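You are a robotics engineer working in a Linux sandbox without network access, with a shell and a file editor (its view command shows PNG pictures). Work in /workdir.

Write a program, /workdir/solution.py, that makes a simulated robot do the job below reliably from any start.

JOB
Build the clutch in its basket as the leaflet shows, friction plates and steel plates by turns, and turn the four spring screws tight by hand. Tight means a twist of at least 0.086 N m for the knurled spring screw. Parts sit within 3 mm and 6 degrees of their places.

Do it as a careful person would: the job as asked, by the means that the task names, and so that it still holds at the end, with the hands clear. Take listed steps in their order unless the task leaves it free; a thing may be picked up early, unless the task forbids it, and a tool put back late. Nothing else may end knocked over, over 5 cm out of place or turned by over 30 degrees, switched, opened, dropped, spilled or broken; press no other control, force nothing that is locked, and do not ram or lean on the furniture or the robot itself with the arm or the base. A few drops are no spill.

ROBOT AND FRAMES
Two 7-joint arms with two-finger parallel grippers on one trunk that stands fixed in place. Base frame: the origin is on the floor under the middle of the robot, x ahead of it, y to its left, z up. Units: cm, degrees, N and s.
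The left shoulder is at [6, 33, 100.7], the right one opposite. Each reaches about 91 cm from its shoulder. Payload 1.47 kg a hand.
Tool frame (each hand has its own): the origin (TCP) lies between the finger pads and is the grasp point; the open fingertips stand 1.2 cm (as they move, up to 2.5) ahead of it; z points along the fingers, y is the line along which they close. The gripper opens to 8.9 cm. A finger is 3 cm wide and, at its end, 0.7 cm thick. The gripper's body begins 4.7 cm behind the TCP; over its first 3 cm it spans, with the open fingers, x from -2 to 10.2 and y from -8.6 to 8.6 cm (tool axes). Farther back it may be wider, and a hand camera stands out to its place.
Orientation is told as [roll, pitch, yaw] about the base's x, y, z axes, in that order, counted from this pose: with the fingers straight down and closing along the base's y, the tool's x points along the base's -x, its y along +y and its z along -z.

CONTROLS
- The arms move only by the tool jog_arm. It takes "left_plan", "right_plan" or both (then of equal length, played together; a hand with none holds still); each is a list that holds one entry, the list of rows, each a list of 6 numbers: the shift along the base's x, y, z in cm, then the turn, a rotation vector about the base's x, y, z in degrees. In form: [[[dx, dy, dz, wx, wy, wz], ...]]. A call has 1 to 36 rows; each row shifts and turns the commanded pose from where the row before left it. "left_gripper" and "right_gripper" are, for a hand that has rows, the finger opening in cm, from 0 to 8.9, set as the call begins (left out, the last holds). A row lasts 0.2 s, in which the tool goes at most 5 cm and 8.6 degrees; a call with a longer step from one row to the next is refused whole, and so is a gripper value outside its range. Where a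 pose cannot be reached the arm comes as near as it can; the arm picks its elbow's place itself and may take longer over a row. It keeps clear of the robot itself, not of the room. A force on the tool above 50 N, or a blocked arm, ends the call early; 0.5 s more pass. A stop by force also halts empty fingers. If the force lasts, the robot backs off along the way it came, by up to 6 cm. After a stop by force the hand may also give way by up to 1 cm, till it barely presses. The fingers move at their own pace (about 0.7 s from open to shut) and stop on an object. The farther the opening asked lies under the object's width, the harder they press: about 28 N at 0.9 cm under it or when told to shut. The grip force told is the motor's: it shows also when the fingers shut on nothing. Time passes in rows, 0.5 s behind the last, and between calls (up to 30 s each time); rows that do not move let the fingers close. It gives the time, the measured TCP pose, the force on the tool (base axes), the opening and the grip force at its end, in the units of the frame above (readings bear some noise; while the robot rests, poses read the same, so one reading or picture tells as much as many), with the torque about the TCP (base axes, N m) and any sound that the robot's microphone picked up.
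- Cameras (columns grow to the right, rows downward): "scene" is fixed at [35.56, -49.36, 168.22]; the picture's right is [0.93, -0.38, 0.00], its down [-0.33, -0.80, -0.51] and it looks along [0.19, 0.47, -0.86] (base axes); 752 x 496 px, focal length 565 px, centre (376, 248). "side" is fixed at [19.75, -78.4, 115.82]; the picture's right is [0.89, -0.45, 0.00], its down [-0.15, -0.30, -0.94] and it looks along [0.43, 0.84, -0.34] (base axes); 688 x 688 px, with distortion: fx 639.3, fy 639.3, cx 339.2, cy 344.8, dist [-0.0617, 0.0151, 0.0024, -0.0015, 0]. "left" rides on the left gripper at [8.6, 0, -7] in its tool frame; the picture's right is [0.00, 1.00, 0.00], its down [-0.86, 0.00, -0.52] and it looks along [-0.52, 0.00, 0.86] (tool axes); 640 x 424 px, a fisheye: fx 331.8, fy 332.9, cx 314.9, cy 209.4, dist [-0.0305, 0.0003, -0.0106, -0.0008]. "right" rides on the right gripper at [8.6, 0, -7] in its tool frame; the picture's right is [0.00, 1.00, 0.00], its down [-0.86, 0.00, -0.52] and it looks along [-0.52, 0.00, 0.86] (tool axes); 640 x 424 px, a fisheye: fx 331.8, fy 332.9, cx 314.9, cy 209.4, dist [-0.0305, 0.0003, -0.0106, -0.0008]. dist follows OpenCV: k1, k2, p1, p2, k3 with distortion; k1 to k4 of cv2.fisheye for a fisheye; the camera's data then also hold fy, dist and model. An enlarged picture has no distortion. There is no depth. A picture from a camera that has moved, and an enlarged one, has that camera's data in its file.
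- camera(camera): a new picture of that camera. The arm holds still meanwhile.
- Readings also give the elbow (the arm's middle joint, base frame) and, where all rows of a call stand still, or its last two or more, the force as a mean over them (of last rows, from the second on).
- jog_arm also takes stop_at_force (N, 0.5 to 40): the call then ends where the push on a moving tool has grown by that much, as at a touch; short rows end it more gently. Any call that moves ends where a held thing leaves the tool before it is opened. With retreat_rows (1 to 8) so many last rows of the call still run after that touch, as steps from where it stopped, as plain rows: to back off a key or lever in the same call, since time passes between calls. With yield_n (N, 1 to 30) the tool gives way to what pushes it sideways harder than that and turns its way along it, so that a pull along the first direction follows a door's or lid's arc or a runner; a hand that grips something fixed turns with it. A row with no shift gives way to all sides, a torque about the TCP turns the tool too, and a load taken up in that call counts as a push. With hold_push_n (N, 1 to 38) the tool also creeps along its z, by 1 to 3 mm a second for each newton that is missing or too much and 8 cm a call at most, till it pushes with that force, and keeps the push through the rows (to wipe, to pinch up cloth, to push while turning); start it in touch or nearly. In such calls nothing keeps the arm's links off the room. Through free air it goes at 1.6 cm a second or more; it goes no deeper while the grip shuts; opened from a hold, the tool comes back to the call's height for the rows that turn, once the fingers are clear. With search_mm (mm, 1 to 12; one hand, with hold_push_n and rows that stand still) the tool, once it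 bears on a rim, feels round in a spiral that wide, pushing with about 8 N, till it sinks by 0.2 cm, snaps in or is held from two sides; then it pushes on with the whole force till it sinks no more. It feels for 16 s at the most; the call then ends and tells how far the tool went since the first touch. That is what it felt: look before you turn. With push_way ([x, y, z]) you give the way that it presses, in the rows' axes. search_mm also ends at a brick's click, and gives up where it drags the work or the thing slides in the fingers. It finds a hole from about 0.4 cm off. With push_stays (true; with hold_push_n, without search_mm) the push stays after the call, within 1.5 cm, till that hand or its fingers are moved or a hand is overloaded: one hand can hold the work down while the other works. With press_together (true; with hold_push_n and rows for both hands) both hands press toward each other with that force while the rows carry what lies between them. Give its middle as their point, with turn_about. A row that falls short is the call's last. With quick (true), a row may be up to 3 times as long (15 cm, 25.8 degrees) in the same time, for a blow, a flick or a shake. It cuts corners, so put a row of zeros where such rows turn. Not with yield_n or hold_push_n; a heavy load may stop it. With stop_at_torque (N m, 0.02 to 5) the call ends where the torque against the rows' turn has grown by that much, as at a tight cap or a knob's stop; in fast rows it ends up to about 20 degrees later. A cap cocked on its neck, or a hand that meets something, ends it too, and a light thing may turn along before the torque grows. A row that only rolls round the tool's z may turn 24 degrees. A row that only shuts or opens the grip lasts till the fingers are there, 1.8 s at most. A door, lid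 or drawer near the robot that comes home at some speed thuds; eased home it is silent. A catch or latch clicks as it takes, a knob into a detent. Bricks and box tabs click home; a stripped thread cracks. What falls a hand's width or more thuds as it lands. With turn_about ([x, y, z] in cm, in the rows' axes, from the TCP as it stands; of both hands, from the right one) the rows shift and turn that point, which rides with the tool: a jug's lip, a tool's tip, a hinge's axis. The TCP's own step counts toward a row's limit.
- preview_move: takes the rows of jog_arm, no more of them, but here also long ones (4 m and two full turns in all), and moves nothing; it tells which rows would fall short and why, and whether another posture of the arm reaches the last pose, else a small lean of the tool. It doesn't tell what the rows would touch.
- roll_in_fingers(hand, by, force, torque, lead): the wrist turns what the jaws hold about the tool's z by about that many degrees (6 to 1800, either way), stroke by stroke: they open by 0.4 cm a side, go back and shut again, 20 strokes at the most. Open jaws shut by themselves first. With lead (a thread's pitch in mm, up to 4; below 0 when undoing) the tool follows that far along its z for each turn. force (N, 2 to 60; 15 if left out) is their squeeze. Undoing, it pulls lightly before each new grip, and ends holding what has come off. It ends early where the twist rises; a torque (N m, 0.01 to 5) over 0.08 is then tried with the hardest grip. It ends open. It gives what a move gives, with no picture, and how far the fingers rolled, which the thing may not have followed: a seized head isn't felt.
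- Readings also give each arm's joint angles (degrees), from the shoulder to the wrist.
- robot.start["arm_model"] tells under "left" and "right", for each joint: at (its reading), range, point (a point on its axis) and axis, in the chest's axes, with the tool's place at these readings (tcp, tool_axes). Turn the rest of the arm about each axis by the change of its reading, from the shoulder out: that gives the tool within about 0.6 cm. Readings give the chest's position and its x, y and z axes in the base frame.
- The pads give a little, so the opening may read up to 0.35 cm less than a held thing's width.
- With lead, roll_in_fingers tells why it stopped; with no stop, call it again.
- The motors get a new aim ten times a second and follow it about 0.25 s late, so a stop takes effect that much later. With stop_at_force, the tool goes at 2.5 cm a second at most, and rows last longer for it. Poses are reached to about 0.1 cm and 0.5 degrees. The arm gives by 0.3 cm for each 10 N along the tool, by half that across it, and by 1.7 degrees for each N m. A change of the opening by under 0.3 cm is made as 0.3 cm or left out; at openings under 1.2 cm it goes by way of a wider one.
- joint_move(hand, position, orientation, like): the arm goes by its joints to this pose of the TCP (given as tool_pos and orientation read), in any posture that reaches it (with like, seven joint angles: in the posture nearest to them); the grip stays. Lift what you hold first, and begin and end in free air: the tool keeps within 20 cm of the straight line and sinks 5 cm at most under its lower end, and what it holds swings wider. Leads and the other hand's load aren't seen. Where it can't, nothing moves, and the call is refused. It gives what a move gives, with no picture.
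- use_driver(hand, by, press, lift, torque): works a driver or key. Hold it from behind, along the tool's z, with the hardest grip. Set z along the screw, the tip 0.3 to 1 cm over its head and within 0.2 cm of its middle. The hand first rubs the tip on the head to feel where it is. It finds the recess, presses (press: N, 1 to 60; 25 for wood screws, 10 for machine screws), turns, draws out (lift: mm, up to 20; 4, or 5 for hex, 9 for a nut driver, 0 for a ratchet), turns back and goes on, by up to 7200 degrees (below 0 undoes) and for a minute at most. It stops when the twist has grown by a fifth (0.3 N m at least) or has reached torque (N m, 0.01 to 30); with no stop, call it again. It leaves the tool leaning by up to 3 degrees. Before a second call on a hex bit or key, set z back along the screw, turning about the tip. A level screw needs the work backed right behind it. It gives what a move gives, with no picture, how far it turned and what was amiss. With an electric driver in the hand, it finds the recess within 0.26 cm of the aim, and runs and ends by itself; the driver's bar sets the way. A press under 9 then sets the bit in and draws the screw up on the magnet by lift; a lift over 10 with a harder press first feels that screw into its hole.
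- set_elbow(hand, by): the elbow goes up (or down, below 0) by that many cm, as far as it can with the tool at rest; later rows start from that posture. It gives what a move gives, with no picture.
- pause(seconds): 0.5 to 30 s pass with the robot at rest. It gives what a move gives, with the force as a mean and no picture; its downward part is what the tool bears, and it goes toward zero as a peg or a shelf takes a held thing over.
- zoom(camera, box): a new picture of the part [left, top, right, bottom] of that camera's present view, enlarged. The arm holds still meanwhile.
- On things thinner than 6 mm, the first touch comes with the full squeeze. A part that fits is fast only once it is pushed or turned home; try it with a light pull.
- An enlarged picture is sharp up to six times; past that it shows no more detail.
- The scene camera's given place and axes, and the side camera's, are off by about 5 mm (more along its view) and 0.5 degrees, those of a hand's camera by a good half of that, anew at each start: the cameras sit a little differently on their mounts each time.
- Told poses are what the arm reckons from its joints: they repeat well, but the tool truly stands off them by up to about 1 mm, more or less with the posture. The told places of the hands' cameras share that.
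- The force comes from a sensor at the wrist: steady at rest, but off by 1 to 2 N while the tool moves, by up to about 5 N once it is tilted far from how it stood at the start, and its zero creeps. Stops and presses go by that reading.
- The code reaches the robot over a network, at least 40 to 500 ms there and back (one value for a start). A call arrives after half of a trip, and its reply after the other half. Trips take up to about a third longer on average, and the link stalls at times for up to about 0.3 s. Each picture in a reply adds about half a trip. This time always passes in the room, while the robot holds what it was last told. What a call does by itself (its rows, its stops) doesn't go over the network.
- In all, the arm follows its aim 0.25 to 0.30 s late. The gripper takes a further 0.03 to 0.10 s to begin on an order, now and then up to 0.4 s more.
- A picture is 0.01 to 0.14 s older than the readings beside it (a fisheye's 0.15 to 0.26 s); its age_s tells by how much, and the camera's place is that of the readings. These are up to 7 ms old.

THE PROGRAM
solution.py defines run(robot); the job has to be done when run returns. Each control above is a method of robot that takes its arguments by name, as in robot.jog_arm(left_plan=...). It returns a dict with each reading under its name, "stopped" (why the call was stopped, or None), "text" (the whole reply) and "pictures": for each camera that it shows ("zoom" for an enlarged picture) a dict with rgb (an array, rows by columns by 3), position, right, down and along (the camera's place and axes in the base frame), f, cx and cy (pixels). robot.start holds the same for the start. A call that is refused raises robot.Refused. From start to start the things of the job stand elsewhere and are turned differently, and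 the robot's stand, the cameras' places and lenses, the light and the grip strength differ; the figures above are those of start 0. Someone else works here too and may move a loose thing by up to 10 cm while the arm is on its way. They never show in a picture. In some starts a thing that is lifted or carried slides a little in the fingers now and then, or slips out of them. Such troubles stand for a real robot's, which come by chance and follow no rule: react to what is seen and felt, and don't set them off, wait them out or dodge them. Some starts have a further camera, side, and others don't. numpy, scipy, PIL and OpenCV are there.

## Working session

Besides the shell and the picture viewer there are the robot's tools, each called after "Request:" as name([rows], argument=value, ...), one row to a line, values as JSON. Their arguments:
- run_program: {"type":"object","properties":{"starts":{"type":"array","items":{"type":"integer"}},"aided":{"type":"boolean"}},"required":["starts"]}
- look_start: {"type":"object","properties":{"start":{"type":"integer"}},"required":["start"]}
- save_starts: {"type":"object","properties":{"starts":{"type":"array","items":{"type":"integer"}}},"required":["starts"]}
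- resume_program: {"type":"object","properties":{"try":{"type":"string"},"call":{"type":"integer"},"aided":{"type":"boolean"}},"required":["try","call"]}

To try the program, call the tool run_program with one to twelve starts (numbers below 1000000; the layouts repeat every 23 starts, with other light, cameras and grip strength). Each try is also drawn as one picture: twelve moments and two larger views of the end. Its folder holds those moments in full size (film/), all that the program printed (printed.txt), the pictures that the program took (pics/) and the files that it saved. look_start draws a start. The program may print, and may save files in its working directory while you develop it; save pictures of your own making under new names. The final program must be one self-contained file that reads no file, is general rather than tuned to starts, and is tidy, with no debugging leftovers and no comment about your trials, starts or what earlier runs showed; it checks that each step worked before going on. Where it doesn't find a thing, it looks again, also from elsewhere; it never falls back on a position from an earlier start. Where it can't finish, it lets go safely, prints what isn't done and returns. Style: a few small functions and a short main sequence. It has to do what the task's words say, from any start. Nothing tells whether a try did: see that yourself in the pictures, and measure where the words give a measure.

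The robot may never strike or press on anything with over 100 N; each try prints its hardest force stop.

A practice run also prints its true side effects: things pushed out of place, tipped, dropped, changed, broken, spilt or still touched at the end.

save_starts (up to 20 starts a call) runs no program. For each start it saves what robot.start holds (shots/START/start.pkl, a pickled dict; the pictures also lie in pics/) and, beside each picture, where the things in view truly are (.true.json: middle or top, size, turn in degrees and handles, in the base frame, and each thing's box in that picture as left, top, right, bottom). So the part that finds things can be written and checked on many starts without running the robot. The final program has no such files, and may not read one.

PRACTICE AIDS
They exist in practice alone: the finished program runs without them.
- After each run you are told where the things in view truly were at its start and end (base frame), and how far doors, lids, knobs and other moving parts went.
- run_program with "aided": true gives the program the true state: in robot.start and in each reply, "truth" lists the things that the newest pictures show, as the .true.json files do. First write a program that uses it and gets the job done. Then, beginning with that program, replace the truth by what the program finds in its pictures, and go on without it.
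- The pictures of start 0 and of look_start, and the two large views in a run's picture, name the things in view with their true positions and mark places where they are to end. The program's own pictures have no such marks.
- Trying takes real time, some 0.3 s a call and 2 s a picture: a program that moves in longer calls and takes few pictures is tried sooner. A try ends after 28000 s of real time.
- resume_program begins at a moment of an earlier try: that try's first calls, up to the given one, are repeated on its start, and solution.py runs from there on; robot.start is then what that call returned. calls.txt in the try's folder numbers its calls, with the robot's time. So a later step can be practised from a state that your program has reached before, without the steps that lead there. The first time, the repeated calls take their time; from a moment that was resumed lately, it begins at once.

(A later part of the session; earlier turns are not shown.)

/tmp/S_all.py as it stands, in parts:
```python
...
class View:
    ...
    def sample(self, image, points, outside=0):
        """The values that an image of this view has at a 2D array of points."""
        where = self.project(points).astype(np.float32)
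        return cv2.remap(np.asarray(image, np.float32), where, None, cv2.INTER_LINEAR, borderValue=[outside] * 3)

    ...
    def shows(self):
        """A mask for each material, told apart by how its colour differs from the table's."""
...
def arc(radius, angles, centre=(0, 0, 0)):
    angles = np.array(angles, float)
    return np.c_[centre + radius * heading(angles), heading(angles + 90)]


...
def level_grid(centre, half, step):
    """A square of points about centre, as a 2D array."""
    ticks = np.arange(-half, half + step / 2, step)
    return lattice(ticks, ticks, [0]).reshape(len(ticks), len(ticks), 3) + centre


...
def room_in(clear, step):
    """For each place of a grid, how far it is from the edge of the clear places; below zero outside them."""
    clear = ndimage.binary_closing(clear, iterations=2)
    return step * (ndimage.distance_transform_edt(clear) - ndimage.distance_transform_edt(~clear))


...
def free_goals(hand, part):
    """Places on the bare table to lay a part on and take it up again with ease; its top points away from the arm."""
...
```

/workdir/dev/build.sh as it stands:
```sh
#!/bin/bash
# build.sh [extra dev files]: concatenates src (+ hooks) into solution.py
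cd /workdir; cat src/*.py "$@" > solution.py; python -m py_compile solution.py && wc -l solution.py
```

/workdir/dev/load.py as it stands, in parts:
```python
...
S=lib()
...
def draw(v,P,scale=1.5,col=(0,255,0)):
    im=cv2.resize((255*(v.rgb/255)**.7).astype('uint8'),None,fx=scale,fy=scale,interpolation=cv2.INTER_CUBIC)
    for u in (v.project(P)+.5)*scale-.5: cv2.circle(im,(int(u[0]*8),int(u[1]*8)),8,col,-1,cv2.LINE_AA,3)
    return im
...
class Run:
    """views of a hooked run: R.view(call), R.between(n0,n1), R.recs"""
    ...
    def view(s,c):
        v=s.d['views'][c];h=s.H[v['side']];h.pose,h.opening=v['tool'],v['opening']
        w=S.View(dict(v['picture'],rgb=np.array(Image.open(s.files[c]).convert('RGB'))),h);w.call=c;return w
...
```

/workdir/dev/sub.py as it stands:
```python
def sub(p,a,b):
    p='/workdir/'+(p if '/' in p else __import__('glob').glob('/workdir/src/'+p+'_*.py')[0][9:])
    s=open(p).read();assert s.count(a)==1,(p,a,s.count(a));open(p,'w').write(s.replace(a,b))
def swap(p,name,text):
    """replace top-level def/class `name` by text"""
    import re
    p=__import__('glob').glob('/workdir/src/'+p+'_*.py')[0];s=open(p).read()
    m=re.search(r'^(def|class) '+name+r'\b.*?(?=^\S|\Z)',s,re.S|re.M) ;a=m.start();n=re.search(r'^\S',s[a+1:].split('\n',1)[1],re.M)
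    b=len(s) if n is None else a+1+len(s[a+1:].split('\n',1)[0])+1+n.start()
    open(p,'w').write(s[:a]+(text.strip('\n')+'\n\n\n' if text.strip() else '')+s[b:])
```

```bash
cd /workdir; f(){ awk -F'[][ ]' -v a=$2 -v b=$3 '$2>=a && $2<=b' runs/$1/log.txt | cut -c1-165; echo; }; f 037_start46 455 480; grep NONE runs/037_start46/log.txt | cut -c1-100; f 037_start54 150 172;  f 034_start35 45 66; f 037_start49 489 570 | grep -v "swing\|place"
```

```text
[458 1115s] inspect r screw q0.72 s0.97 [ 84.99 -20.44  75.04] tilt 98 err [ 0.09 -0.14  0.04] true tilt 98 1.8s
[458 1115s] plan r none direct 0.1s
[460 1122s] plan r total 5.7 grip 4.5 crowd 0.0 w2.65 lean 90 goal [ -5.97 -22.41   0.97] 1.6s
[462 1130s]   reach_for q0.93 s1.00 [ 84.99 -20.44  75.04] tilt 98 err [ 0.09 -0.14  0.04] true tilt 98 out [0. 0. 0.]
[463 1135s]   lower off 0.09 F [ 0.4 -0.8  0.6] j [  4.  65.   5.  61.  22.  26. -29.]
[465 1138s]   carry from [ 19.69 -23.55   6.5 ] min [ -3.94 -23.55   6.09] max [ 19.69 -20.45   8.93] rows 14 first out 0
[468 1148s]    jog_arm ["stopped in row 11 (right hand): the force on the tool changed by as much as was asked; the commanded pose now lies on the row's line, as far
[469 1149s]    jog_arm ["stopped in row 4 (right hand): the force on the tool changed by as much as was asked; the commanded pose now lies on the row's line, as far 
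[469 1149s]   lower off 0.83 F [-0.9 -0.5  0.7] j [  8.  34.  10. 102.  -7.  52. -84.]
[476 1164s] inspect r screw q0.75 s1.00 [ 57.83 -18.48  75.22] tilt 111 err [ 0.03 -0.08 -0.08] true tilt 113 2.3s
[476 1164s] plan r none direct 0.2s
[478 1170s] plan r total 3.2 grip 2.9 crowd 0.0 w1.68 lean 115 goal [ -5.53 -54.41   0.97] 3.4s
[480 1178s]   reach_for q0.80 s1.00 [ 57.83 -18.48  75.22] tilt 111 err [ 0.03 -0.08 -0.08] true tilt 113 out [0. 0. 0.]

[256 538s] inspect r spring q0.17 s-1.00 ('NONE at', array([57.09,  9.18, 76.13])) 1.1s
[261 548s] inspect r spring q0.28 s-1.00 ('NONE at', array([70.84,  9.68, 76.13])) 1.1s
[265 559s] inspect r spring q0.36 s-1.00 ('NONE at', array([61.09, -2.32, 76.13])) 1.2s
[270 570s] inspect r spring q0.24 s-1.00 ('NONE at', array([67.34, -2.32, 76.13])) 1.2s
[299 633s] inspect r spring q0.41 s-1.00 ('NONE at', array([57.09,  9.18, 76.13])) 1.1s
[303 642s] inspect r spring q0.26 s-1.00 ('NONE at', array([71.09,  9.43, 76.13])) 1.2s
[308 654s] inspect r spring q0.18 s-1.00 ('NONE at', array([67.34, -2.07, 76.13])) 1.3s
[312 664s] inspect r spring q0.20 s-1.00 ('NONE at', array([71.09, -3.32, 76.73])) 1.2s
[317 675s] inspect r spring q0.39 s-1.00 ('NONE at', array([60.59, -2.07, 76.13])) 1.3s
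[323 687s] inspect r spring q0.36 s-1.00 ('NONE at', array([71.34,  7.18, 76.13])) 1.2s
[330 702s] inspect r spring q0.28 s-1.00 ('NONE at', array([63.34, -3.07, 76.13])) 1.1s
[335 714s] inspect r spring q0.44 s-1.00 ('NONE at', array([59.09, -0.32, 76.13])) 1.2s
[340 726s] inspect r spring q0.42 s-1.00 ('NONE at', array([ 86.84, -56.57,  75.33])) 1.3s
[344 736s] inspect r spring q0.42 s-1.00 ('NONE at', array([71.59,  4.93, 76.13])) 1.2s
[150 362s]   reach_for q0.88 s0.70 [53.6  37.84 75.42] tilt 0 err [-0.    0.04 -0.08] true tilt 0 out [0. 0. 0.]
[151 367s]   lower off 0.08 F [-0.2  0.2  0.2] j [  0.  21.  -6. 127.   4.  33. -10.]
[154 371s]   refit q0.74 s0.50 moved [ 0.03 -0.05 -0.25 -0.28  0.39  0.2 ] [53.61 37.9  80.22] tilt 0 err [ 0.11  0.   -0.18] true tilt 1
[154 371s]   carry from [-8.39 36.88  6.07] min [-8.39  3.08  6.07] max [ 1.35 36.88  9.15] rows 13 first out 0
[156 376s]   refit q0.79 s0.56 moved [-0.03  0.02 -0.08 -0.02 -1.91 -0.23] [64.02 -1.   83.89] tilt 2 err [ 0.02 -0.   -0.11] true tilt 2
[158 380s]    jog_arm ["stopped in row 4 (left hand): the force on the tool changed by as much as was asked; the commanded pose now lies on the row's line, as far al
[159 382s]    jog_arm ["stopped in row 2 (left hand): the force on the tool changed by as much as was asked; the commanded pose now lies on the row's line, as far al
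[159 382s]   lower off 2.53 F [-0.5 -0.2  0.3] j [28. 47.  4. 71. -4. 60. 13.]
[167 395s] inspect l friction plate q0.89 s0.75 [64.   -1.   78.61] tilt 0 err [-0.   -0.    0.01] true tilt 0 1.2s
[169 401s] candidates pressure plate [[69.0, 42.0]]

[45 123s]   lower off 0.07 F [-0.1 -0.2 -0.1] j [-30.  24.   5. 120.  -3.  35. -30.]
[48 127s]   refit q0.76 s0.68 moved [ 0.06 -0.01 -0.2   0.04  1.73  0.24] [51.65 54.61 80.18] tilt 2 err [ 0.15  0.11 -0.12] true tilt 0
[48 127s]   carry from [-6.02 38.66  5.74] min [-6.02  2.56  5.74] max [ 1.42 38.66  9.1 ] rows 16 first out 0
[50 132s]   refit q0.74 s0.67 moved [ 0.01  0.01 -0.04  0.14 -0.15  0.04] [59.08 13.95 84.02] tilt 0 err [ 0.18 -0.05 -0.08] true tilt 2
[52 137s]    jog_arm ["stopped in row 5 (left hand): the force on the tool changed by as much as was asked; the commanded pose now lies on the row's line, as far alo
[53 138s]    jog_arm ["stopped in row 2 (left hand): the force on the tool changed by as much as was asked; the commanded pose now lies on the row's line, as far alo
[53 138s]   lower off 2.32 F [ 0.3 -0.1  0.2] j [  6.  29.  16. 102.  -9.  52.  11.]
[61 152s] inspect l friction plate q0.81 s0.71 [59.05 13.88 77.7 ] tilt 0 err [ 0.15 -0.02 -0.  ] true tilt 0 1.0s
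[64 163s] candidates steel plate [[49.0, -18.0], [48.0, -3.0], [73.0, 10.0]]

[489 1472s]    jog_arm ['stopped in row 4 (right hand): the held thing left the tool; the commanded pose is now the measured one']
[489 1472s] put_back
[496 1488s] inspect r screw q0.50 s0.00 ('NONE at', array([65.91,  2.12, 82.49])) 1.8s
[504 1510s] inspect l screw q0.51 s0.00 ('NONE at', array([65.9 ,  2.05, 82.49])) 1.9s
[507 1522s] candidates screw [[81.0, -25.0], [66.0, -32.0]]
[513 1534s] inspect r screw q0.81 s0.83 [ 81.98 -25.72  75.4 ] tilt 180 err [-0.02 -0.02  0.1 ] true tilt 180 1.7s
[513 1534s] plan r none direct 0.1s
[515 1541s] plan r total 6.6 grip 5.0 crowd 0.0 w0.56 lean 130 goal [-15.61  -2.34   1.37] 1.1s
[517 1548s]   reach_for q0.96 s1.00 [ 81.98 -25.72  75.4 ] tilt 180 err [-0.02 -0.02  0.1 ] true tilt 180 out [0. 0. 0.]
[518 1554s]   lower off 0.03 F [-0.6 -0.5 -0.9] j [  8.  55.   3.  92.  22. -18. -18.]
[520 1558s]   carry from [ 17.7  -26.96   8.04] min [-14.78 -26.96   7.  ] max [17.7   0.06 19.75] rows 26 first out 0
[523 1572s]   lower off 0.08 F [-0.4 -0.3 -0.4] j [ 58.  28.  -9. 120. -53.  34. -64.]
[530 1587s] inspect r screw q0.76 s0.77 [48.07  1.97 74.99] tilt 98 err [-0.03  0.07 -0.01] true tilt 98 2.0s
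[530 1587s] plan r total 2.6 grip 1.0 crowd 0.0 w1.68 lean 90 goal [ 1.91 -1.91  8.5 ] 0.5s
[532 1595s]   reach_for q0.81 s0.92 [48.07  1.97 74.99] tilt 98 err [-0.03  0.07 -0.01] true tilt 98 out [0. 0. 0.]
[533 1601s]   lower off 0.03 F [ 0.1 -0.3  1.6] j [ 38.  33.  -4. 106.  15.  44.  47.]
[535 1605s]   carry from [-15.78  -2.48   5.87] min [-15.78  -8.38   5.87] max [ 1.35 -2.48 12.85] rows 18 first out 0
[539 1618s]    jog_arm ["stopped in row 15 (right hand): the force on the tool changed by as much as was asked; the commanded pose now lies on the row's line, as far
[539 1618s]   lower off 0.13 F [-0.7 -0.2 -0.8] j [ 61.  60. -14.  80. -86.  78. 140.]
[547 1636s] inspect r screw q0.78 s1.00 [65.9   2.1  82.19] tilt 0 err [ 0.   -0.   -0.01] true tilt 0 1.8s
[551 1656s]   lower off 0.05 F [-0.4 -0.6  1.3] j [ 15.  50.  21.  65. -17.  68. -10.]
[552 1718s]    roll_in_fingers ['fingers rolled: 1060.0', 'strokes: 7']
[553 1793s]    roll_in_fingers ['fingers rolled: 1019.0', 'strokes: 8', 'stopped: the twist at the wrist rose to the torque asked for']
[554 1804s]    roll_in_fingers ['fingers rolled: 1.0', 'strokes: 2', 'stopped: the twist at the wrist rose to the torque asked for']
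[561 1819s] inspect l screw q0.78 s0.65 [65.92  2.03 81.56] tilt 0 err [ 0.02 -0.07 -0.04] true tilt 0 1.6s
[566 1831s] inspect l spring q0.70 s0.48 [62.05  1.95 80.85] tilt 4 err [-0.05 -0.05  0.15] true tilt 0 1.2s
[569 1842s] candidates screw [[66.0, -32.0]]
```

```bash
cd /workdir; cat > /tmp/e.py <<'E'
from sub import *
sub('i','clear = ndimage.binary_closing(clear, iterations=2)','clear = ndimage.binary_closing(clear, iterations=round(0.3 / step))')
E
dev/py /tmp/e.py; cat > /tmp/b.py <<'E'
from load import *
R=Run('037_start46');v=R.view(460);h=v.hand
S.overview=lambda hand:v
G=S.free_goals(h,S.SCREW);P=np.array([(h.basket@g)[:3,3] for c,g in G[6::12]]);print(P,[round(c,1) for c,g in G[6::12]])
grid=S.level_grid(h.basket[:3,3]+S.Z*.7,60,.4);room=S.room_in(v.sample(v.shows['table'],grid)>.5,.4)
im=draw(v,np.vstack([S.arc(1.7,range(0,360,30),p)[:,:3] for p in P]),1)
Image.fromarray(np.hstack([im,cv2.resize(np.dstack([np.clip(room*25+60*(room>0),0,255).astype('uint8')[::-1,::-1]]*3),(424,424))])).save('/tmp/o.png')
E
dev/py /tmp/b.py; dev/build.sh dev/hook.py
```

```text
[[ 58.49 -50.87  74.9 ]
 [ 48.89   2.33  74.9 ]] [np.float64(0.3), np.float64(0.4)]
1365 solution.py
```

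View /tmp/o.png

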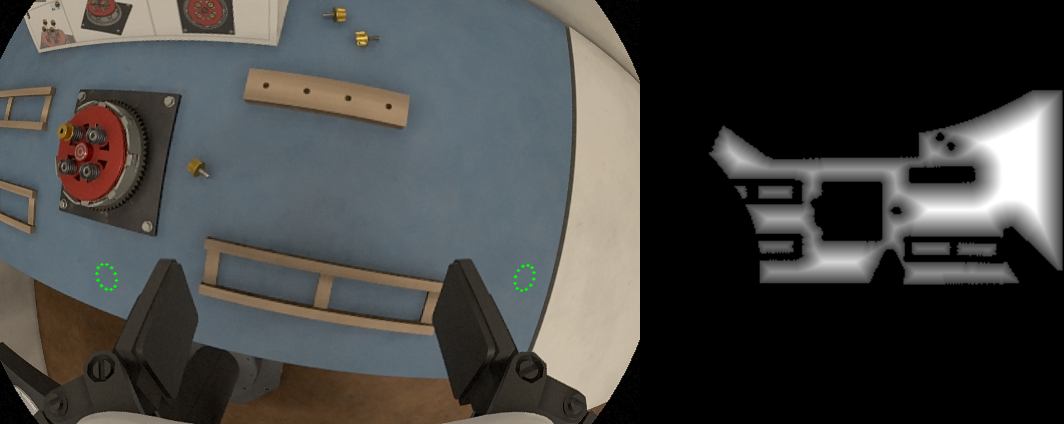

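Request:
run_program(starts=[47,57,58,59,60,61,62,63,64,65,66,67], aided=true)

```text
start 47: the program ran to its end; ended at 2322 s after 637 calls; force stops 0; side effects: none; picture: runs/038_start47/film.png
truly, at the start (base frame, cm): brown friction plate middle [50.4, 30.9, 75.5], turned -90.0 degrees; plain steel plate middle [49.5, -3.9, 75.5], turned -82.0 degrees; brown friction plate middle [50.4, 46.3, 75.5], turned -72.0 degrees; plain steel plate middle [48.7, -18.8, 75.5], turned -60.0 degrees; brown friction plate middle [65.0, 33.3, 75.5], turned -54.0 degrees; red pressure plate middle [61.7, 55.3, 76.0], turned 164.0 degrees; clutch spring middle [68.3, -1.2, 75.1], turned 73.0 degrees; clutch spring middle [60.3, -5.7, 75.1], turned -174.0 degrees; clutch spring middle [61.3, -14.9, 75.1], turned -117.0 degrees; clutch spring middle [61.9, -20.3, 75.1], turned -113.0 degrees; knurled spring screw middle [59.4, 1.0, 75.0], turned -38.0 degrees; knurled spring screw middle [79.5, -13.0, 75.0], turned 84.0 degrees; knurled spring screw middle [66.7, -5.9, 75.0], turned -53.0 degrees; knurled spring screw middle [74.9, -18.8, 75.0], turned -7.0 degrees; wooden plate rest middle [49.1, -11.3, 74.7], turned -93.0 degrees; wooden plate rest middle [50.4, 38.6, 74.7], turned -90.0 degrees
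truly, at the end (base frame, cm): brown friction plate middle [59.0, 14.0, 78.6], turned -90.0 degrees; plain steel plate middle [59.0, 14.0, 78.4], turned -60.0 degrees; brown friction plate middle [58.9, 13.9, 78.2], turned -90.0 degrees; plain steel plate middle [58.9, 13.9, 78.0], turned -60.0 degrees; brown friction plate middle [59.0, 14.0, 77.7], turned -45.0 degrees; red pressure plate middle [59.0, 14.0, 79.8], turned 90.0 degrees; clutch spring middle [60.9, 15.9, 80.7], turned 74.0 degrees; clutch spring middle [57.1, 16.0, 80.7], turned -162.0 degrees; clutch spring middle [57.1, 12.1, 80.7], turned -90.0 degrees; clutch spring middle [60.8, 12.1, 80.7], turned -84.0 degrees; knurled spring screw middle [57.1, 15.9, 81.6], turned -148.0 degrees; knurled spring screw middle [60.9, 15.9, 81.6], turned 2.0 degrees; knurled spring screw middle [57.1, 12.1, 81.6], turned -84.0 degrees; knurled spring screw middle [60.9, 12.1, 81.6], turned -25.0 degrees; wooden plate rest middle [50.4, 38.6, 74.7], turned -90.0 degrees; wooden plate rest middle [65.0, 40.9, 74.7], turned -90.0 degrees
The clutch is built and its four screws are tight.

start 57: the program ran to its end; ended at 1823 s after 552 calls; force stops 0; side effects: none; picture: runs/038_start57/film.png
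truly, at the start (base frame, cm): brown friction plate middle [48.5, 34.0, 75.5], turned -108.0 degrees; plain steel plate middle [53.2, -10.0, 75.5], turned -90.0 degrees; brown friction plate middle [53.2, 48.7, 75.5], turned -90.0 degrees; plain steel plate middle [50.4, -24.8, 75.5], turned -68.0 degrees; brown friction plate middle [63.2, 29.2, 75.5], turned -72.0 degrees; red pressure plate middle [64.7, 48.4, 76.0], turned 177.0 degrees; clutch spring middle [63.1, -5.8, 75.1], turned -37.0 degrees; clutch spring middle [64.9, -14.7, 75.1], turned -97.0 degrees; clutch spring middle [63.0, -24.1, 75.1], turned -76.0 degrees; clutch spring middle [63.0, -36.7, 75.1], turned -63.0 degrees; knurled spring screw middle [70.1, -4.4, 75.0], turned 127.0 degrees; knurled spring screw middle [78.0, -17.6, 75.0], turned -6.0 degrees; knurled spring screw middle [69.5, -20.2, 76.0], turned -90.0 degrees; knurled spring screw middle [77.3, -25.5, 75.0], turned -34.0 degrees; wooden plate rest middle [51.8, -17.4, 74.7], turned -101.0 degrees; drilled screw block middle [69.5, -18.0, 75.1], turned -90.0 degrees
truly, at the end (base frame, cm): brown friction plate middle [59.0, 8.9, 78.6], turned -90.0 degrees; plain steel plate middle [59.0, 8.9, 78.0], turned -60.0 degrees; brown friction plate middle [58.9, 8.9, 78.2], turned -90.0 degrees; plain steel plate middle [59.0, 9.1, 78.4], turned -60.0 degrees; brown friction plate middle [59.0, 9.1, 77.7], turned -45.0 degrees; red pressure plate middle [59.0, 8.9, 79.8], turned 90.0 degrees; clutch spring middle [57.2, 10.9, 80.7], turned -27.0 degrees; clutch spring middle [57.2, 7.1, 80.7], turned -75.0 degrees; clutch spring middle [60.9, 7.1, 80.7], turned -43.0 degrees; clutch spring middle [61.0, 10.9, 80.7], turned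 -19.0 degrees; knurled spring screw middle [57.1, 10.9, 81.6], turned 158.0 degrees; knurled spring screw middle [60.9, 7.1, 81.6], turned -64.0 degrees; knurled spring screw middle [60.9, 10.9, 81.6], turned -21.0 degrees; knurled spring screw middle [57.1, 7.1, 81.6], turned -9.0 degrees; wooden plate rest middle [50.9, 41.3, 74.7], turned -108.0 degrees; wooden plate rest middle [65.6, 36.5, 74.7], turned -108.0 degrees
the screw has been moved; looking again
The clutch is built and its four screws are tight.

start 58: the program ran to its end; ended at 1867 s after 567 calls; force stops 0; side effects: none; picture: runs/038_start58/film.png
truly, at the start (base frame, cm): brown friction plate middle [48.8, 39.4, 75.5], turned -100.0 degrees; plain steel plate middle [48.1, -3.1, 75.5], turned -75.0 degrees; brown friction plate middle [51.5, 54.6, 75.5], turned -82.0 degrees; plain steel plate middle [49.2, -18.0, 75.5], turned -53.0 degrees; brown friction plate middle [64.1, 36.7, 75.5], turned -64.0 degrees; red pressure plate middle [61.1, 61.9, 75.8], turned -32.0 degrees; clutch spring middle [60.3, -9.7, 75.1], turned 161.0 degrees; clutch spring middle [64.3, -11.8, 75.1], turned 78.0 degrees; clutch spring middle [64.3, -5.2, 75.1], turned -70.0 degrees; clutch spring middle [74.5, -22.6, 75.1], turned -17.0 degrees; knurled spring screw middle [62.8, -0.1, 75.0], turned -69.0 degrees; knurled spring screw middle [77.7, -11.0, 75.0], turned 84.0 degrees; knurled spring screw middle [79.4, -16.3, 75.0], turned -26.0 degrees; knurled spring screw middle [81.0, -26.5, 75.0], turned 42.0 degrees; wooden plate rest middle [48.6, -10.5, 74.7], turned -86.0 degrees; wooden plate rest middle [50.2, 47.0, 74.7], turned -100.0 degrees
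truly, at the end (base frame, cm): brown friction plate middle [59.0, 14.0, 78.6], turned -90.0 degrees; plain steel plate middle [59.0, 14.0, 78.4], turned -60.0 degrees; brown friction plate middle [59.0, 14.0, 78.2], turned -90.0 degrees; plain steel plate middle [59.0, 13.9, 78.0], turned -60.0 degrees; brown friction plate middle [59.0, 14.0, 77.7], turned -45.0 degrees; red pressure plate middle [59.0, 14.0, 79.8], turned -90.0 degrees; clutch spring middle [57.0, 12.1, 80.7], turned 172.0 degrees; clutch spring middle [60.9, 12.1, 80.7], turned 98.0 degrees; clutch spring middle [57.1, 15.9, 80.7], turned -53.0 degrees; clutch spring middle [61.0, 15.9, 80.7], turned 17.0 degrees; knurled spring screw middle [60.9, 12.1, 81.6], turned -31.0 degrees; knurled spring screw middle [60.9, 15.9, 81.6], turned 1.0 degrees; knurled spring screw middle [57.1, 15.9, 81.6], turned -165.0 degrees; knurled spring screw middle [57.1, 12.1, 81.6], turned -22.0 degrees; wooden plate rest middle [50.2, 47.0, 74.7], turned -100.0 degrees; wooden plate rest middle [65.5, 44.2, 74.7], turned -100.0 degrees
no steel plate is to be seen where it can be gripped; looking again
The clutch is built and its four screws are tight.

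start 59: the program ran to its end; ended at 2020 s after 585 calls; force stops 0; side effects: none; picture: runs/038_start59/film.png
truly, at the start (base frame, cm): brown friction plate middle [53.1, 37.0, 75.5], turned -96.0 degrees; plain steel plate middle [52.5, -8.7, 75.5], turned -67.0 degrees; brown friction plate middle [54.5, 52.4, 75.5], turned -78.0 degrees; plain steel plate middle [55.7, -23.4, 75.5], turned -45.0 degrees; brown friction plate middle [68.5, 35.3, 75.5], turned -60.0 degrees; red pressure plate middle [63.4, 45.1, 76.1], turned 61.0 degrees; clutch spring middle [71.0, 3.6, 75.1], turned -50.0 degrees; clutch spring middle [63.3, -9.7, 75.1], turned -25.0 degrees; clutch spring middle [67.8, -20.3, 75.1], turned -88.0 degrees; clutch spring middle [75.7, -26.2, 75.1], turned 62.0 degrees; knurled spring screw middle [64.6, -1.9, 75.0], turned 151.0 degrees; knurled spring screw middle [84.5, -11.8, 75.0], turned -74.0 degrees; knurled spring screw middle [70.3, -11.6, 75.0], turned 96.0 degrees; knurled spring screw middle [81.6, -21.1, 75.0], turned -35.0 degrees; wooden plate rest middle [54.1, -16.1, 74.7], turned -78.0 degrees
truly, at the end (base frame, cm): brown friction plate middle [64.0, 14.0, 78.2], turned -90.0 degrees; plain steel plate middle [63.9, 14.0, 78.0], turned -88.0 degrees; brown friction plate middle [64.0, 14.0, 78.6], turned -90.0 degrees; plain steel plate middle [64.0, 13.9, 78.4], turned -59.0 degrees; brown friction plate middle [64.0, 14.0, 77.7], turned -45.0 degrees; red pressure plate middle [64.0, 14.0, 79.8], turned 0.0 degrees; clutch spring middle [65.9, 12.0, 80.7], turned -39.0 degrees; clutch spring middle [62.2, 12.1, 80.7], turned 3.0 degrees; clutch spring middle [62.1, 15.9, 80.7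], turned -61.0 degrees; clutch spring middle [65.9, 15.9, 80.7], turned 102.0 degrees; knurled spring screw middle [62.1, 12.1, 81.6], turned 127.0 degrees; knurled spring screw middle [65.9, 12.1, 81.6], turned -118.0 degrees; knurled spring screw middle [62.1, 15.9, 81.6], turned 144.0 degrees; knurled spring screw middle [65.9, 15.9, 81.6], turned 163.0 degrees; wooden plate rest middle [53.9, 44.6, 74.7], turned -96.0 degrees; wooden plate rest middle [69.3, 42.9, 74.7], turned -96.0 degrees
The clutch is built and its four screws are tight.

start 60: the program ran to its end; ended at 2194 s after 635 calls; force stops 0; side effects: none; picture: runs/038_start60/film.png
truly, at the start (base frame, cm): brown friction plate middle [52.2, 23.5, 75.5], turned -91.0 degrees; plain steel plate middle [58.3, -17.4, 75.5], turned -92.0 degrees; brown friction plate middle [52.3, 38.9, 75.5], turned -73.0 degrees; plain steel plate middle [54.9, -32.0, 75.5], turned -70.0 degrees; brown friction plate middle [70.0, 23.3, 75.5], turned -54.0 degrees; red pressure plate middle [69.3, 34.7, 76.4], turned 2.0 degrees; clutch spring middle [69.2, -12.0, 75.1], turned -96.0 degrees; clutch spring middle [67.7, -19.2, 75.1], turned 140.0 degrees; clutch spring middle [69.1, -24.0, 75.1], turned -97.0 degrees; clutch spring middle [67.4, -31.2, 75.1], turned -1.0 degrees; knurled spring screw middle [75.2, -9.4, 75.0], turned -104.0 degrees; knurled spring screw middle [74.5, -20.8, 76.0], turned -90.0 degrees; knurled spring screw middle [83.3, -23.6, 75.0], turned -65.0 degrees; knurled spring screw middle [73.5, -36.2, 75.0], turned -85.0 degrees; wooden plate rest middle [56.6, -24.7, 74.7], turned -103.0 degrees; wooden plate rest middle [52.2, 31.2, 74.7], turned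 -91.0 degrees
truly, at the end (base frame, cm): brown friction plate middle [64.0, 3.9, 78.6], turned -90.0 degrees; plain steel plate middle [63.9, 4.1, 78.0], turned -60.0 degrees; brown friction plate middle [64.1, 4.0, 78.2], turned -90.0 degrees; plain steel plate middle [64.0, 3.9, 78.4], turned -60.0 degrees; brown friction plate middle [64.0, 4.0, 77.7], turned -45.0 degrees; red pressure plate middle [64.0, 3.9, 79.8], turned 0.0 degrees; clutch spring middle [66.0, 5.9, 80.7], turned -92.0 degrees; clutch spring middle [65.8, 2.0, 80.7], turned 77.0 degrees; clutch spring middle [62.1, 2.1, 80.7], turned -73.0 degrees; clutch spring middle [62.1, 6.0, 80.7], turned 24.0 degrees; knurled spring screw middle [62.1, 5.9, 81.6], turned -47.0 degrees; knurled spring screw middle [65.9, 5.9, 81.6], turned -30.0 degrees; knurled spring screw middle [65.9, 2.1, 81.6], turned -153.0 degrees; knurled spring screw middle [62.1, 2.1, 81.6], turned -40.0 degrees; wooden plate rest middle [52.2, 31.2, 74.7], turned -91.0 degrees; wooden plate rest middle [56.6, -24.7, 74.7], turned -103.0 degrees
the arm was stopped on its way; looking again
the grip on the spring is 2.19 cm wide; looking again
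the grip on the spring is 0.0 cm wide; looking again
The clutch is built and its four screws are tight.

start 61: the program ran to its end; ended at 1935 s after 568 calls; force stops 0; side effects: none; picture: runs/038_start61/film.png
truly, at the start (base frame, cm): brown friction plate middle [45.5, 30.6, 75.5], turned -90.0 degrees; plain steel plate middle [43.1, -9.9, 75.5], turned -74.0 degrees; brown friction plate middle [45.5, 46.0, 75.5], turned -72.0 degrees; plain steel plate middle [44.3, -24.8, 75.5], turned -52.0 degrees; brown friction plate middle [60.0, 28.3, 75.5], turned -54.0 degrees; red pressure plate middle [62.7, 41.0, 76.4], turned -47.0 degrees; clutch spring middle [55.9, -8.5, 75.1], turned -115.0 degrees; clutch spring middle [54.0, -13.6, 75.1], turned 16.0 degrees; clutch spring middle [59.8, -17.0, 75.1], turned -121.0 degrees; clutch spring middle [74.5, -28.9, 75.1], turned 112.0 degrees; knurled spring screw middle [66.0, -2.0, 75.0], turned -106.0 degrees; knurled spring screw middle [64.5, -15.8, 76.0], turned -90.0 degrees; knurled spring screw middle [64.5, -20.2, 76.0], turned -90.0 degrees; knurled spring screw middle [80.6, -18.4, 75.0], turned 104.0 degrees; wooden plate rest middle [43.7, -17.4, 74.7], turned -85.0 degrees; wooden plate rest middle [45.5, 38.3, 74.7], turned -90.0 degrees
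truly, at the end (base frame, cm): brown friction plate middle [54.0, 9.0, 78.2], turned -90.0 degrees; plain steel plate middle [53.9, 9.0, 78.4], turned -59.0 degrees; brown friction plate middle [54.0, 9.0, 78.6], turned -91.0 degrees; plain steel plate middle [54.0, 8.9, 78.0], turned -60.0 degrees; brown friction plate middle [54.0, 8.9, 77.7], turned -45.0 degrees; red pressure plate middle [54.0, 9.0, 79.8], turned -90.0 degrees; clutch spring middle [52.1, 10.9, 80.7], turned -106.0 degrees; clutch spring middle [55.9, 7.1, 80.7], turned 31.0 degrees; clutch spring middle [52.1, 7.1, 80.7], turned -101.0 degrees; clutch spring middle [55.8, 10.9, 80.7], turned 146.0 degrees; knurled spring screw middle [55.9, 7.1, 81.6], turned -20.0 degrees; knurled spring screw middle [55.9, 10.9, 81.6], turned -19.0 degrees; knurled spring screw middle [52.1, 10.9, 81.6], turned -16.0 degrees; knurled spring screw middle [52.1, 7.1, 81.6], turned -29.0 degrees; wooden plate rest middle [45.5, 38.3, 74.7], turned -90.0 degrees; wooden plate rest middle [60.0, 36.0, 74.7], turned -90.0 degrees
The clutch is built and its four screws are tight.

start 62: the program ran to its end; ended at 2001 s after 608 calls; force stops 0; side effects: none; picture: runs/038_start62/film.png
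truly, at the start (base frame, cm): brown friction plate middle [53.9, 27.9, 75.5], turned -89.0 degrees; plain steel plate middle [52.7, -13.4, 75.5], turned -74.0 degrees; brown friction plate middle [53.5, 43.3, 75.6], turned -71.0 degrees; plain steel plate middle [54.1, -28.3, 75.5], turned -52.0 degrees; brown friction plate middle [69.4, 28.1, 75.5], turned -53.0 degrees; red pressure plate middle [63.7, 39.2, 76.5], turned -6.0 degrees; clutch spring middle [64.5, -14.3, 75.1], turned 117.0 degrees; clutch spring middle [72.1, -10.3, 75.1], turned -72.0 degrees; clutch spring middle [70.7, -27.1, 75.1], turned 60.0 degrees; clutch spring middle [66.9, -22.9, 75.1], turned 137.0 degrees; knurled spring screw middle [73.8, -6.8, 75.3], turned -40.0 degrees; knurled spring screw middle [75.9, -24.2, 76.0], turned -87.0 degrees; knurled spring screw middle [76.2, -28.6, 76.0], turned -87.0 degrees; knurled spring screw middle [88.4, -27.5, 75.0], turned -129.0 degrees; wooden plate rest middle [53.4, -20.9, 74.7], turned -85.0 degrees; drilled screw block middle [76.1, -26.4, 75.1], turned -87.0 degrees
truly, at the end (base frame, cm): brown friction plate middle [64.0, 3.9, 78.6], turned -90.0 degrees; plain steel plate middle [63.9, 3.9, 78.4], turned -61.0 degrees; brown friction plate middle [64.0, 4.0, 78.2], turned -90.0 degrees; plain steel plate middle [64.0, 4.0, 78.0], turned -60.0 degrees; brown friction plate middle [64.1, 4.0, 77.7], turned -45.0 degrees; red pressure plate middle [64.0, 3.9, 79.8], turned -90.0 degrees; clutch spring middle [65.9, 5.9, 80.7], turned 132.0 degrees; clutch spring middle [62.1, 5.9, 80.7], turned -28.0 degrees; clutch spring middle [62.1, 2.0, 80.7], turned 79.0 degrees; clutch spring middle [65.8, 2.1, 80.7], turned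 153.0 degrees; knurled spring screw middle [65.9, 2.1, 81.6], turned 48.0 degrees; knurled spring screw middle [65.9, 5.9, 81.6], turned -26.0 degrees; knurled spring screw middle [62.1, 5.9, 81.6], turned -6.0 degrees; knurled spring screw middle [62.1, 2.1, 81.6], turned -100.0 degrees; wooden plate rest middle [53.8, 35.6, 74.7], turned -89.0 degrees; wooden plate rest middle [69.3, 35.8, 74.7], turned -89.0 degrees
the spring has been moved; looking again
The clutch is built and its four screws are tight.

start 63: the program ran to its end; ended at 1848 s after 521 calls; force stops 0; side effects: none; picture: runs/038_start63/film.png
truly, at the start (base frame, cm): brown friction plate middle [44.7, 23.0, 75.5], turned -96.0 degrees; plain steel plate middle [43.6, -20.0, 75.5], turned -81.0 degrees; brown friction plate middle [46.4, 38.3, 75.5], turned -78.0 degrees; plain steel plate middle [43.0, -35.0, 75.5], turned -59.0 degrees; brown friction plate middle [60.1, 21.2, 75.5], turned -60.0 degrees; red pressure plate middle [57.8, 46.5, 75.8], turned 123.0 degrees; clutch spring middle [56.3, -16.5, 75.1], turned -76.0 degrees; clutch spring middle [53.6, -26.5, 75.1], turned -105.0 degrees; clutch spring middle [58.5, -26.3, 75.1], turned 149.0 degrees; clutch spring middle [59.9, -38.8, 75.1], turned -14.0 degrees; knurled spring screw middle [65.7, -18.9, 76.0], turned -90.0 degrees; knurled spring screw middle [65.7, -23.3, 76.0], turned -90.0 degrees; knurled spring screw middle [76.3, -27.7, 75.0], turned -8.0 degrees; knurled spring screw middle [72.0, -34.8, 75.0], turned 53.0 degrees; wooden plate rest middle [43.3, -27.5, 74.7], turned -92.0 degrees; drilled screw block middle [65.7, -25.5, 75.1], turned -90.0 degrees
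truly, at the end (base frame, cm): brown friction plate middle [54.0, -1.0, 78.2], turned -90.0 degrees; plain steel plate middle [54.0, -1.0, 78.0], turned -60.0 degrees; brown friction plate middle [54.0, -0.9, 78.6], turned -90.0 degrees; plain steel plate middle [54.0, -0.9, 78.4], turned -60.0 degrees; brown friction plate middle [54.0, -1.1, 77.7], turned -135.0 degrees; red pressure plate middle [54.0, -1.0, 79.8], turned 90.0 degrees; clutch spring middle [52.1, 0.9, 80.7], turned -57.0 degrees; clutch spring middle [52.0, -2.9, 80.7], turned -83.0 degrees; clutch spring middle [55.9, -3.0, 80.7], turned 176.0 degrees; clutch spring middle [55.9, 0.8, 80.7], turned 26.0 degrees; knurled spring screw middle [55.9, 0.9, 81.6], turned -94.0 degrees; knurled spring screw middle [52.1, 0.9, 81.6], turned -40.0 degrees; knurled spring screw middle [52.1, -2.9, 81.6], turned -77.0 degrees; knurled spring screw middle [55.9, -2.9, 81.6], turned -63.0 degrees; wooden plate rest middle [45.5, 30.6, 74.7], turned -96.0 degrees; wooden plate rest middle [43.3, -27.4, 74.7], turned -92.0 degrees
The clutch is built and its four screws are tight.

start 64: the program ran to its end; ended at 1926 s after 585 calls; force stops 0; side effects: none; picture: runs/038_start64/film.png
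truly, at the start (base frame, cm): brown friction plate middle [47.7, 31.1, 75.5], turned -98.0 degrees; plain steel plate middle [53.0, -9.3, 75.5], turned -82.0 degrees; brown friction plate middle [49.7, 46.4, 75.5], turned -80.0 degrees; plain steel plate middle [52.1, -24.2, 75.5], turned -60.0 degrees; brown friction plate middle [65.0, 33.3, 75.5], turned -54.0 degrees; red pressure plate middle [65.4, 50.1, 76.4], turned 95.0 degrees; clutch spring middle [63.0, -5.4, 75.1], turned 161.0 degrees; clutch spring middle [63.6, -9.8, 75.1], turned -151.0 degrees; clutch spring middle [75.4, -15.6, 75.1], turned -79.0 degrees; clutch spring middle [75.3, -29.3, 75.1], turned 169.0 degrees; knurled spring screw middle [66.4, 0.9, 75.0], turned -167.0 degrees; knurled spring screw middle [80.5, -14.4, 75.0], turned 71.0 degrees; knurled spring screw middle [63.8, -23.8, 75.0], turned 138.0 degrees; knurled spring screw middle [75.5, -22.2, 75.0], turned 133.0 degrees; wooden plate rest middle [52.6, -16.8, 74.7], turned -93.0 degrees
truly, at the end (base frame, cm): brown friction plate middle [58.9, 14.0, 78.6], turned -90.0 degrees; plain steel plate middle [59.0, 14.0, 78.4], turned -60.0 degrees; brown friction plate middle [59.1, 13.9, 77.7], turned -90.0 degrees; plain steel plate middle [59.0, 13.9, 78.0], turned -60.0 degrees; brown friction plate middle [59.1, 13.9, 78.2], turned -45.0 degrees; red pressure plate middle [59.0, 14.0, 79.8], turned -1.0 degrees; clutch spring middle [61.0, 12.1, 80.7], turned 179.0 degrees; clutch spring middle [57.1, 12.1, 80.7], turned -129.0 degrees; clutch spring middle [57.2, 15.9, 80.7], turned -61.0 degrees; clutch spring middle [61.0, 15.9, 80.7], turned -156.0 degrees; knurled spring screw middle [60.9, 12.1, 81.6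], turned -164.0 degrees; knurled spring screw middle [60.9, 15.9, 81.6], turned -18.0 degrees; knurled spring screw middle [57.1, 15.9, 81.6], turned -159.0 degrees; knurled spring screw middle [57.1, 12.1, 81.6], turned -179.0 degrees; wooden plate rest middle [48.7, 38.8, 74.7], turned -98.0 degrees; wooden plate rest middle [65.0, 41.0, 74.7], turned -90.0 degrees
the screw has been moved; looking again
the arm was stopped on its way; looking again
The clutch is built and its four screws are tight.

start 65: the program ran to its end; ended at 1881 s after 561 calls; force stops 0; side effects: none; picture: runs/038_start65/film.png
truly, at the start (base frame, cm): brown friction plate middle [48.4, 21.4, 75.5], turned -89.0 degrees; plain steel plate middle [49.3, -19.2, 75.5], turned -82.0 degrees; brown friction plate middle [48.2, 36.8, 75.5], turned -71.0 degrees; plain steel plate middle [48.5, -34.2, 75.5], turned -60.0 degrees; brown friction plate middle [65.0, 23.3, 75.5], turned -54.0 degrees; red pressure plate middle [66.6, 44.9, 76.2], turned -151.0 degrees; clutch spring middle [60.1, -9.4, 75.1], turned 134.0 degrees; clutch spring middle [52.7, -8.8, 75.1], turned -70.0 degrees; clutch spring middle [58.9, -28.4, 75.1], turned -100.0 degrees; clutch spring middle [73.3, -38.4, 75.1], turned 162.0 degrees; knurled spring screw middle [71.9, -1.0, 75.0], turned 43.0 degrees; knurled spring screw middle [79.1, -17.8, 75.0], turned 104.0 degrees; knurled spring screw middle [83.9, -24.2, 75.0], turned 36.0 degrees; knurled spring screw middle [63.1, -33.6, 75.0], turned -120.0 degrees; wooden plate rest middle [48.9, -26.7, 74.7], turned -93.0 degrees; drilled screw block middle [69.5, -23.0, 75.1], turned -90.0 degrees
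truly, at the end (base frame, cm): brown friction plate middle [59.0, 4.0, 78.6], turned -90.0 degrees; plain steel plate middle [59.0, 4.0, 78.0], turned -60.0 degrees; brown friction plate middle [59.0, 4.0, 77.7], turned -90.0 degrees; plain steel plate middle [59.0, 4.0, 78.4], turned -60.0 degrees; brown friction plate middle [59.0, 4.0, 78.2], turned -45.0 degrees; red pressure plate middle [59.0, 4.0, 79.8], turned 180.0 degrees; clutch spring middle [60.8, 2.1, 80.7], turned 146.0 degrees; clutch spring middle [57.1, 5.8, 80.7], turned -54.0 degrees; clutch spring middle [57.0, 2.0, 80.7], turned -79.0 degrees; clutch spring middle [60.9, 5.9, 80.7], turned -151.0 degrees; knurled spring screw middle [57.1, 5.9, 81.6], turned 175.0 degrees; knurled spring screw middle [60.9, 5.9, 81.6], turned -133.0 degrees; knurled spring screw middle [57.1, 2.1, 81.6], turned -48.0 degrees; knurled spring screw middle [60.9, 2.1, 81.6], turned -80.0 degrees; wooden plate rest middle [48.3, 29.1, 74.7], turned -89.0 degrees; wooden plate rest middle [48.9, -26.7, 74.7], turned -93.0 degrees
The clutch is built and its four screws are tight.

start 66: the program ran to its end; ended at 1925 s after 569 calls; force stops 0; side effects: none; picture: runs/038_start66/film.png
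truly, at the start (base frame, cm): brown friction plate middle [29.0, 30.6, 75.5], turned -88.0 degrees; plain steel plate middle [28.3, -3.8, 75.5], turned -79.0 degrees; brown friction plate middle [28.4, 46.0, 75.5], turned -70.0 degrees; plain steel plate middle [28.3, -18.8, 75.5], turned -57.0 degrees; brown friction plate middle [45.0, 33.3, 75.5], turned -54.0 degrees; red pressure plate middle [44.4, 52.5, 76.4], turned 78.0 degrees; clutch spring middle [38.0, 0.0, 75.1], turned 154.0 degrees; clutch spring middle [47.2, -0.7, 75.1], turned 37.0 degrees; clutch spring middle [40.4, -7.3, 75.1], turned 141.0 degrees; clutch spring middle [39.4, -26.5, 75.1], turned -180.0 degrees; knurled spring screw middle [45.8, -8.7, 76.0], turned -82.0 degrees; knurled spring screw middle [59.6, -13.1, 75.0], turned 16.0 degrees; knurled spring screw middle [66.1, -12.0, 75.0], turned -53.0 degrees; knurled spring screw middle [54.7, -23.4, 75.0], turned -81.0 degrees; leaflet middle [63.9, 14.0, 87.3], turned -90.0 degrees; drilled screw block middle [46.7, -15.3, 75.1], turned -82.0 degrees
truly, at the end (base frame, cm): brown friction plate middle [39.0, 13.9, 78.6], turned 0.0 degrees; plain steel plate middle [38.9, 14.0, 78.4], turned -1.0 degrees; brown friction plate middle [39.0, 14.0, 77.7], turned -90.0 degrees; plain steel plate middle [39.0, 14.0, 78.0], turned 30.0 degrees; brown friction plate middle [39.0, 13.9, 78.2], turned -45.0 degrees; red pressure plate middle [39.0, 14.0, 79.8], turned 0.0 degrees; clutch spring middle [40.9, 15.9, 80.7], turned 157.0 degrees; clutch spring middle [37.1, 16.0, 80.7], turned 60.0 degrees; clutch spring middle [37.0, 12.1, 80.7], turned 161.0 degrees; clutch spring middle [40.9, 12.1, 80.7], turned -140.0 degrees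; knurled spring screw middle [40.9, 15.9, 81.6], turned -21.0 degrees; knurled spring screw middle [40.9, 12.1, 81.6], turned -43.0 degrees; knurled spring screw middle [37.1, 15.9, 81.6], turned -35.0 degrees; knurled spring screw middle [37.1, 12.1, 81.6], turned -37.0 degrees; wooden plate rest middle [45.0, 41.0, 74.7], turned -90.0 degrees; wooden plate rest middle [28.7, 38.3, 74.7], turned -88.0 degrees
the arm fell short; looking again
The clutch is built and its four screws are tight.

start 67: the program ran to its end; ended at 2026 s after 616 calls; force stops 0; side effects: none; picture: runs/038_start67/film.png
truly, at the start (base frame, cm): brown friction plate middle [46.8, 32.2, 75.5], turned -98.0 degrees; plain steel plate middle [48.4, -5.5, 75.5], turned -81.0 degrees; brown friction plate middle [48.8, 47.4, 75.5], turned -80.0 degrees; plain steel plate middle [47.8, -20.5, 75.5], turned -59.0 degrees; brown friction plate middle [65.0, 33.3, 75.5], turned -54.0 degrees; red pressure plate middle [65.8, 51.7, 76.4], turned 165.0 degrees; clutch spring middle [59.4, -8.4, 75.1], turned -87.0 degrees; clutch spring middle [58.3, -0.5, 75.1], turned 150.0 degrees; clutch spring middle [63.1, -16.8, 75.1], turned -14.0 degrees; clutch spring middle [64.2, -29.1, 75.1], turned 173.0 degrees; knurled spring screw middle [69.6, -0.9, 75.0], turned 25.0 degrees; knurled spring screw middle [69.5, -10.8, 76.0], turned -90.0 degrees; knurled spring screw middle [65.2, -23.5, 75.0], turned -77.0 degrees; knurled spring screw middle [77.3, -15.2, 75.0], turned -129.0 degrees; wooden plate rest middle [48.1, -13.0, 74.7], turned -92.0 degrees; wooden plate rest middle [47.8, 39.8, 74.7], turned -98.0 degrees
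truly, at the end (base frame, cm): brown friction plate middle [59.1, 14.0, 78.6], turned -90.0 degrees; plain steel plate middle [59.0, 14.0, 78.4], turned -60.0 degrees; brown friction plate middle [59.1, 14.0, 78.2], turned -90.0 degrees; plain steel plate middle [59.0, 13.9, 78.0], turned 120.0 degrees; brown friction plate middle [59.0, 14.0, 77.7], turned -45.0 degrees; red pressure plate middle [59.0, 14.0, 79.8], turned 90.0 degrees; clutch spring middle [60.9, 12.2, 80.7], turned -79.0 degrees; clutch spring middle [60.9, 15.9, 80.7], turned 156.0 degrees; clutch spring middle [57.1, 12.0, 80.7], turned 11.0 degrees; clutch spring middle [57.1, 15.9, 80.7], turned -152.0 degrees; knurled spring screw middle [60.9, 12.1, 81.6], turned -62.0 degrees; knurled spring screw middle [60.9, 15.9, 81.6], turned -25.0 degrees; knurled spring screw middle [57.1, 12.1, 81.6], turned -43.0 degrees; knurled spring screw middle [57.1, 15.9, 81.6], turned -161.0 degrees; wooden plate rest middle [47.8, 39.8, 74.7], turned -98.0 degrees; wooden plate rest middle [65.0, 41.0, 74.7], turned -90.0 degrees
the steel plate is not in the hand as it should be; looking again
The clutch is built and its four screws are tight.
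```

```bash
cd /workdir; cp -r src keep/src_038; dev/py dev/summ.py 038 9 150 | grep -v "first touch\|lower off 0\.[2-5]"; f(){ awk -F'[][ ]' -v a=$2 -v b=$3 '$2>=a && $2<=b' runs/$1/log.txt | cut -c1-150; echo; }; grep -n "steel" runs/038_start58/log.txt | cut -c1-140 | head -24
```

```text
== 038_start47 {'plan': 26, 'none': 1} [636 2314s] in
[389 1172s] inspect l spring q0.77 s0.42 [60.76 12.05 80.22] tilt 5 err [-0.04 -0.05 -0.48] true tilt 0 1.4s
== 038_start57 {'plan': 17, 'none': 2} [551 1816s] in
[380 968s] reach_for TROUBLE the screw has been moved
== 038_start58 {'plan': 20, 'none': 0} [566 1861s] in
[96 223s] choose TROUBLE no steel plate is to be seen where it can be gripped
[126 276s]   lower off 2.10 F [-0.3 -0.6  0.5] j [  5.  30.  17. 102. -10.  52.  12.]
== 038_start59 {'plan': 23, 'none': 0} [584 2014s] in
[33 98s]   swing miss r [-0.   -0.    0.16  0.06 -0.19  0.13] [ 10.   2.   9. 120.  -1.  31.   0.]
== 038_start60 {'plan': 21, 'none': 6} [634 2187s] in
[108 274s]    jog_arm ['stopped in row 1 (left hand): the held thing left the tool']
[260 633s]    jog_arm ['stopped in row 7 (right hand): the held thing left the tool']
[260 633s] swing TROUBLE the arm was stopped on its way
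[260 633s] place TROUBLE the arm was stopped on its way
[286 703s] pick TROUBLE the grip on the spring is 2.19 cm wide
[308 762s]   swing miss r [-0.02  0.2   0.01 -0.03  0.15  0.28] [ 51.  28. -26. 112. -32.  24.  33.]
[311 772s]   swing miss r [ 0.08 -0.18  0.07 -0.1  -0.07 -0.1 ] [ 13.  47.   9.  72.  -7.  61. -67.]
[314 780s] pick TROUBLE the grip on the spring is 0.0 cm wide
== 038_start61 {'plan': 19, 'none': 2} [566 1924s] in
[444 1320s]   swing miss l [-0.04  0.17 -0.   -0.01  0.37  0.1 ] [ -3.  36.  30. 104.  19.  25. -23.]
== 038_start62 {'plan': 21, 'none': 4} [607 1994s] in
[247 556s] reach_for TROUBLE the spring has been moved
[392 1030s] inspect l spring q0.75 s0.49 [62.11  2.2  80.42] tilt 2 err [ 0.01  0.2  -0.28] true tilt 0 1.1s
== 038_start63 {'plan': 16, 'none': 0} [520 1840s] in

== 038_start64 {'plan': 19, 'none': 4} [584 1920s] in
[451 1298s] reach_for TROUBLE the screw has been moved
[480 1380s]    jog_arm ['stopped in row 25 (right hand): the held thing left the tool']
[480 1380s] swing TROUBLE the arm was stopped on its way
[480 1380s] place TROUBLE the arm was stopped on its way
[553 1693s] inspect r screw q0.77 s0.96 [ 75.35 -22.34  75.22] tilt 98 err [-0.15 -0.14  0.22] true tilt 98 1.9s
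[555 1700s]   reach_for q0.80 s1.00 [ 75.35 -22.34  75.22] tilt 98 err [-0.15 -0.14  0.22] true tilt 98 out [0. 0. 0.]
== 038_start65 {'plan': 18, 'none': 0} [559 1872s] in
== 038_start66 {'plan': 17, 'none': 2} [568 1915s] in
[177 426s]    jog_arm ['right hand out of reach, approached as far as the arm can: row 2 (row 2: the arm would meet the other arm; short by 0.3 cm and
[178 427s]    jog_arm ['right hand out of reach, approached as far as the arm can: row 1 (row 1: the arm would meet the other arm; short by 0.8 cm and
[178 427s] swing TROUBLE the arm fell short
[178 427s] reach_for TROUBLE the arm fell short
== 038_start67 {'plan': 22, 'none': 3} [615 2020s] in
[74 182s] refit TROUBLE the steel plate is not in the hand as it should be
[74 182s] pick TROUBLE the steel plate is not in the hand as it should be
14:[64 156s] candidates steel plate [[49.0, -18.0], [48.0, -3.0], [73.0, 10.0]]
15:[69 165s] inspect r steel plate q1.00 s1.00 [ 49.16 -18.05  75.35] tilt 0 err [-0.04 -0.05 -0.15] true tilt 0 0.7s
23:[87 202s] inspect r steel plate q0.69 s1.00 [58.97 13.97 78.08] tilt 1 err [-0.03  0.07  0.08] true tilt 0 1.2s
25:[96 223s] inspect l steel plate q0.83 s1.00 [59.06 13.88 77.9 ] tilt 1 err [ 0.06 -0.02 -0.1 ] true tilt 0 0.7s
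27:[96 223s] choose TROUBLE no steel plate is to be seen where it can be gripped
28:[103 235s] inspect l steel plate q0.82 s1.00 [59.06 13.88 77.91] tilt 1 err [ 0.06 -0.02 -0.09] true tilt 0 1.2s
41:[137 300s] candidates steel plate [[48.0, -3.0], [73.0, 10.0]]
42:[142 309s] inspect r steel plate q1.00 s1.00 [48.15 -3.07 75.41] tilt 0 err [ 0.05  0.03 -0.09] true tilt 0 0.7s
50:[160 345s] inspect r steel plate q0.92 s1.00 [59.05 13.94 78.37] tilt 0 err [-0.05 -0.06 -0.03] true tilt 0 1.2s
```

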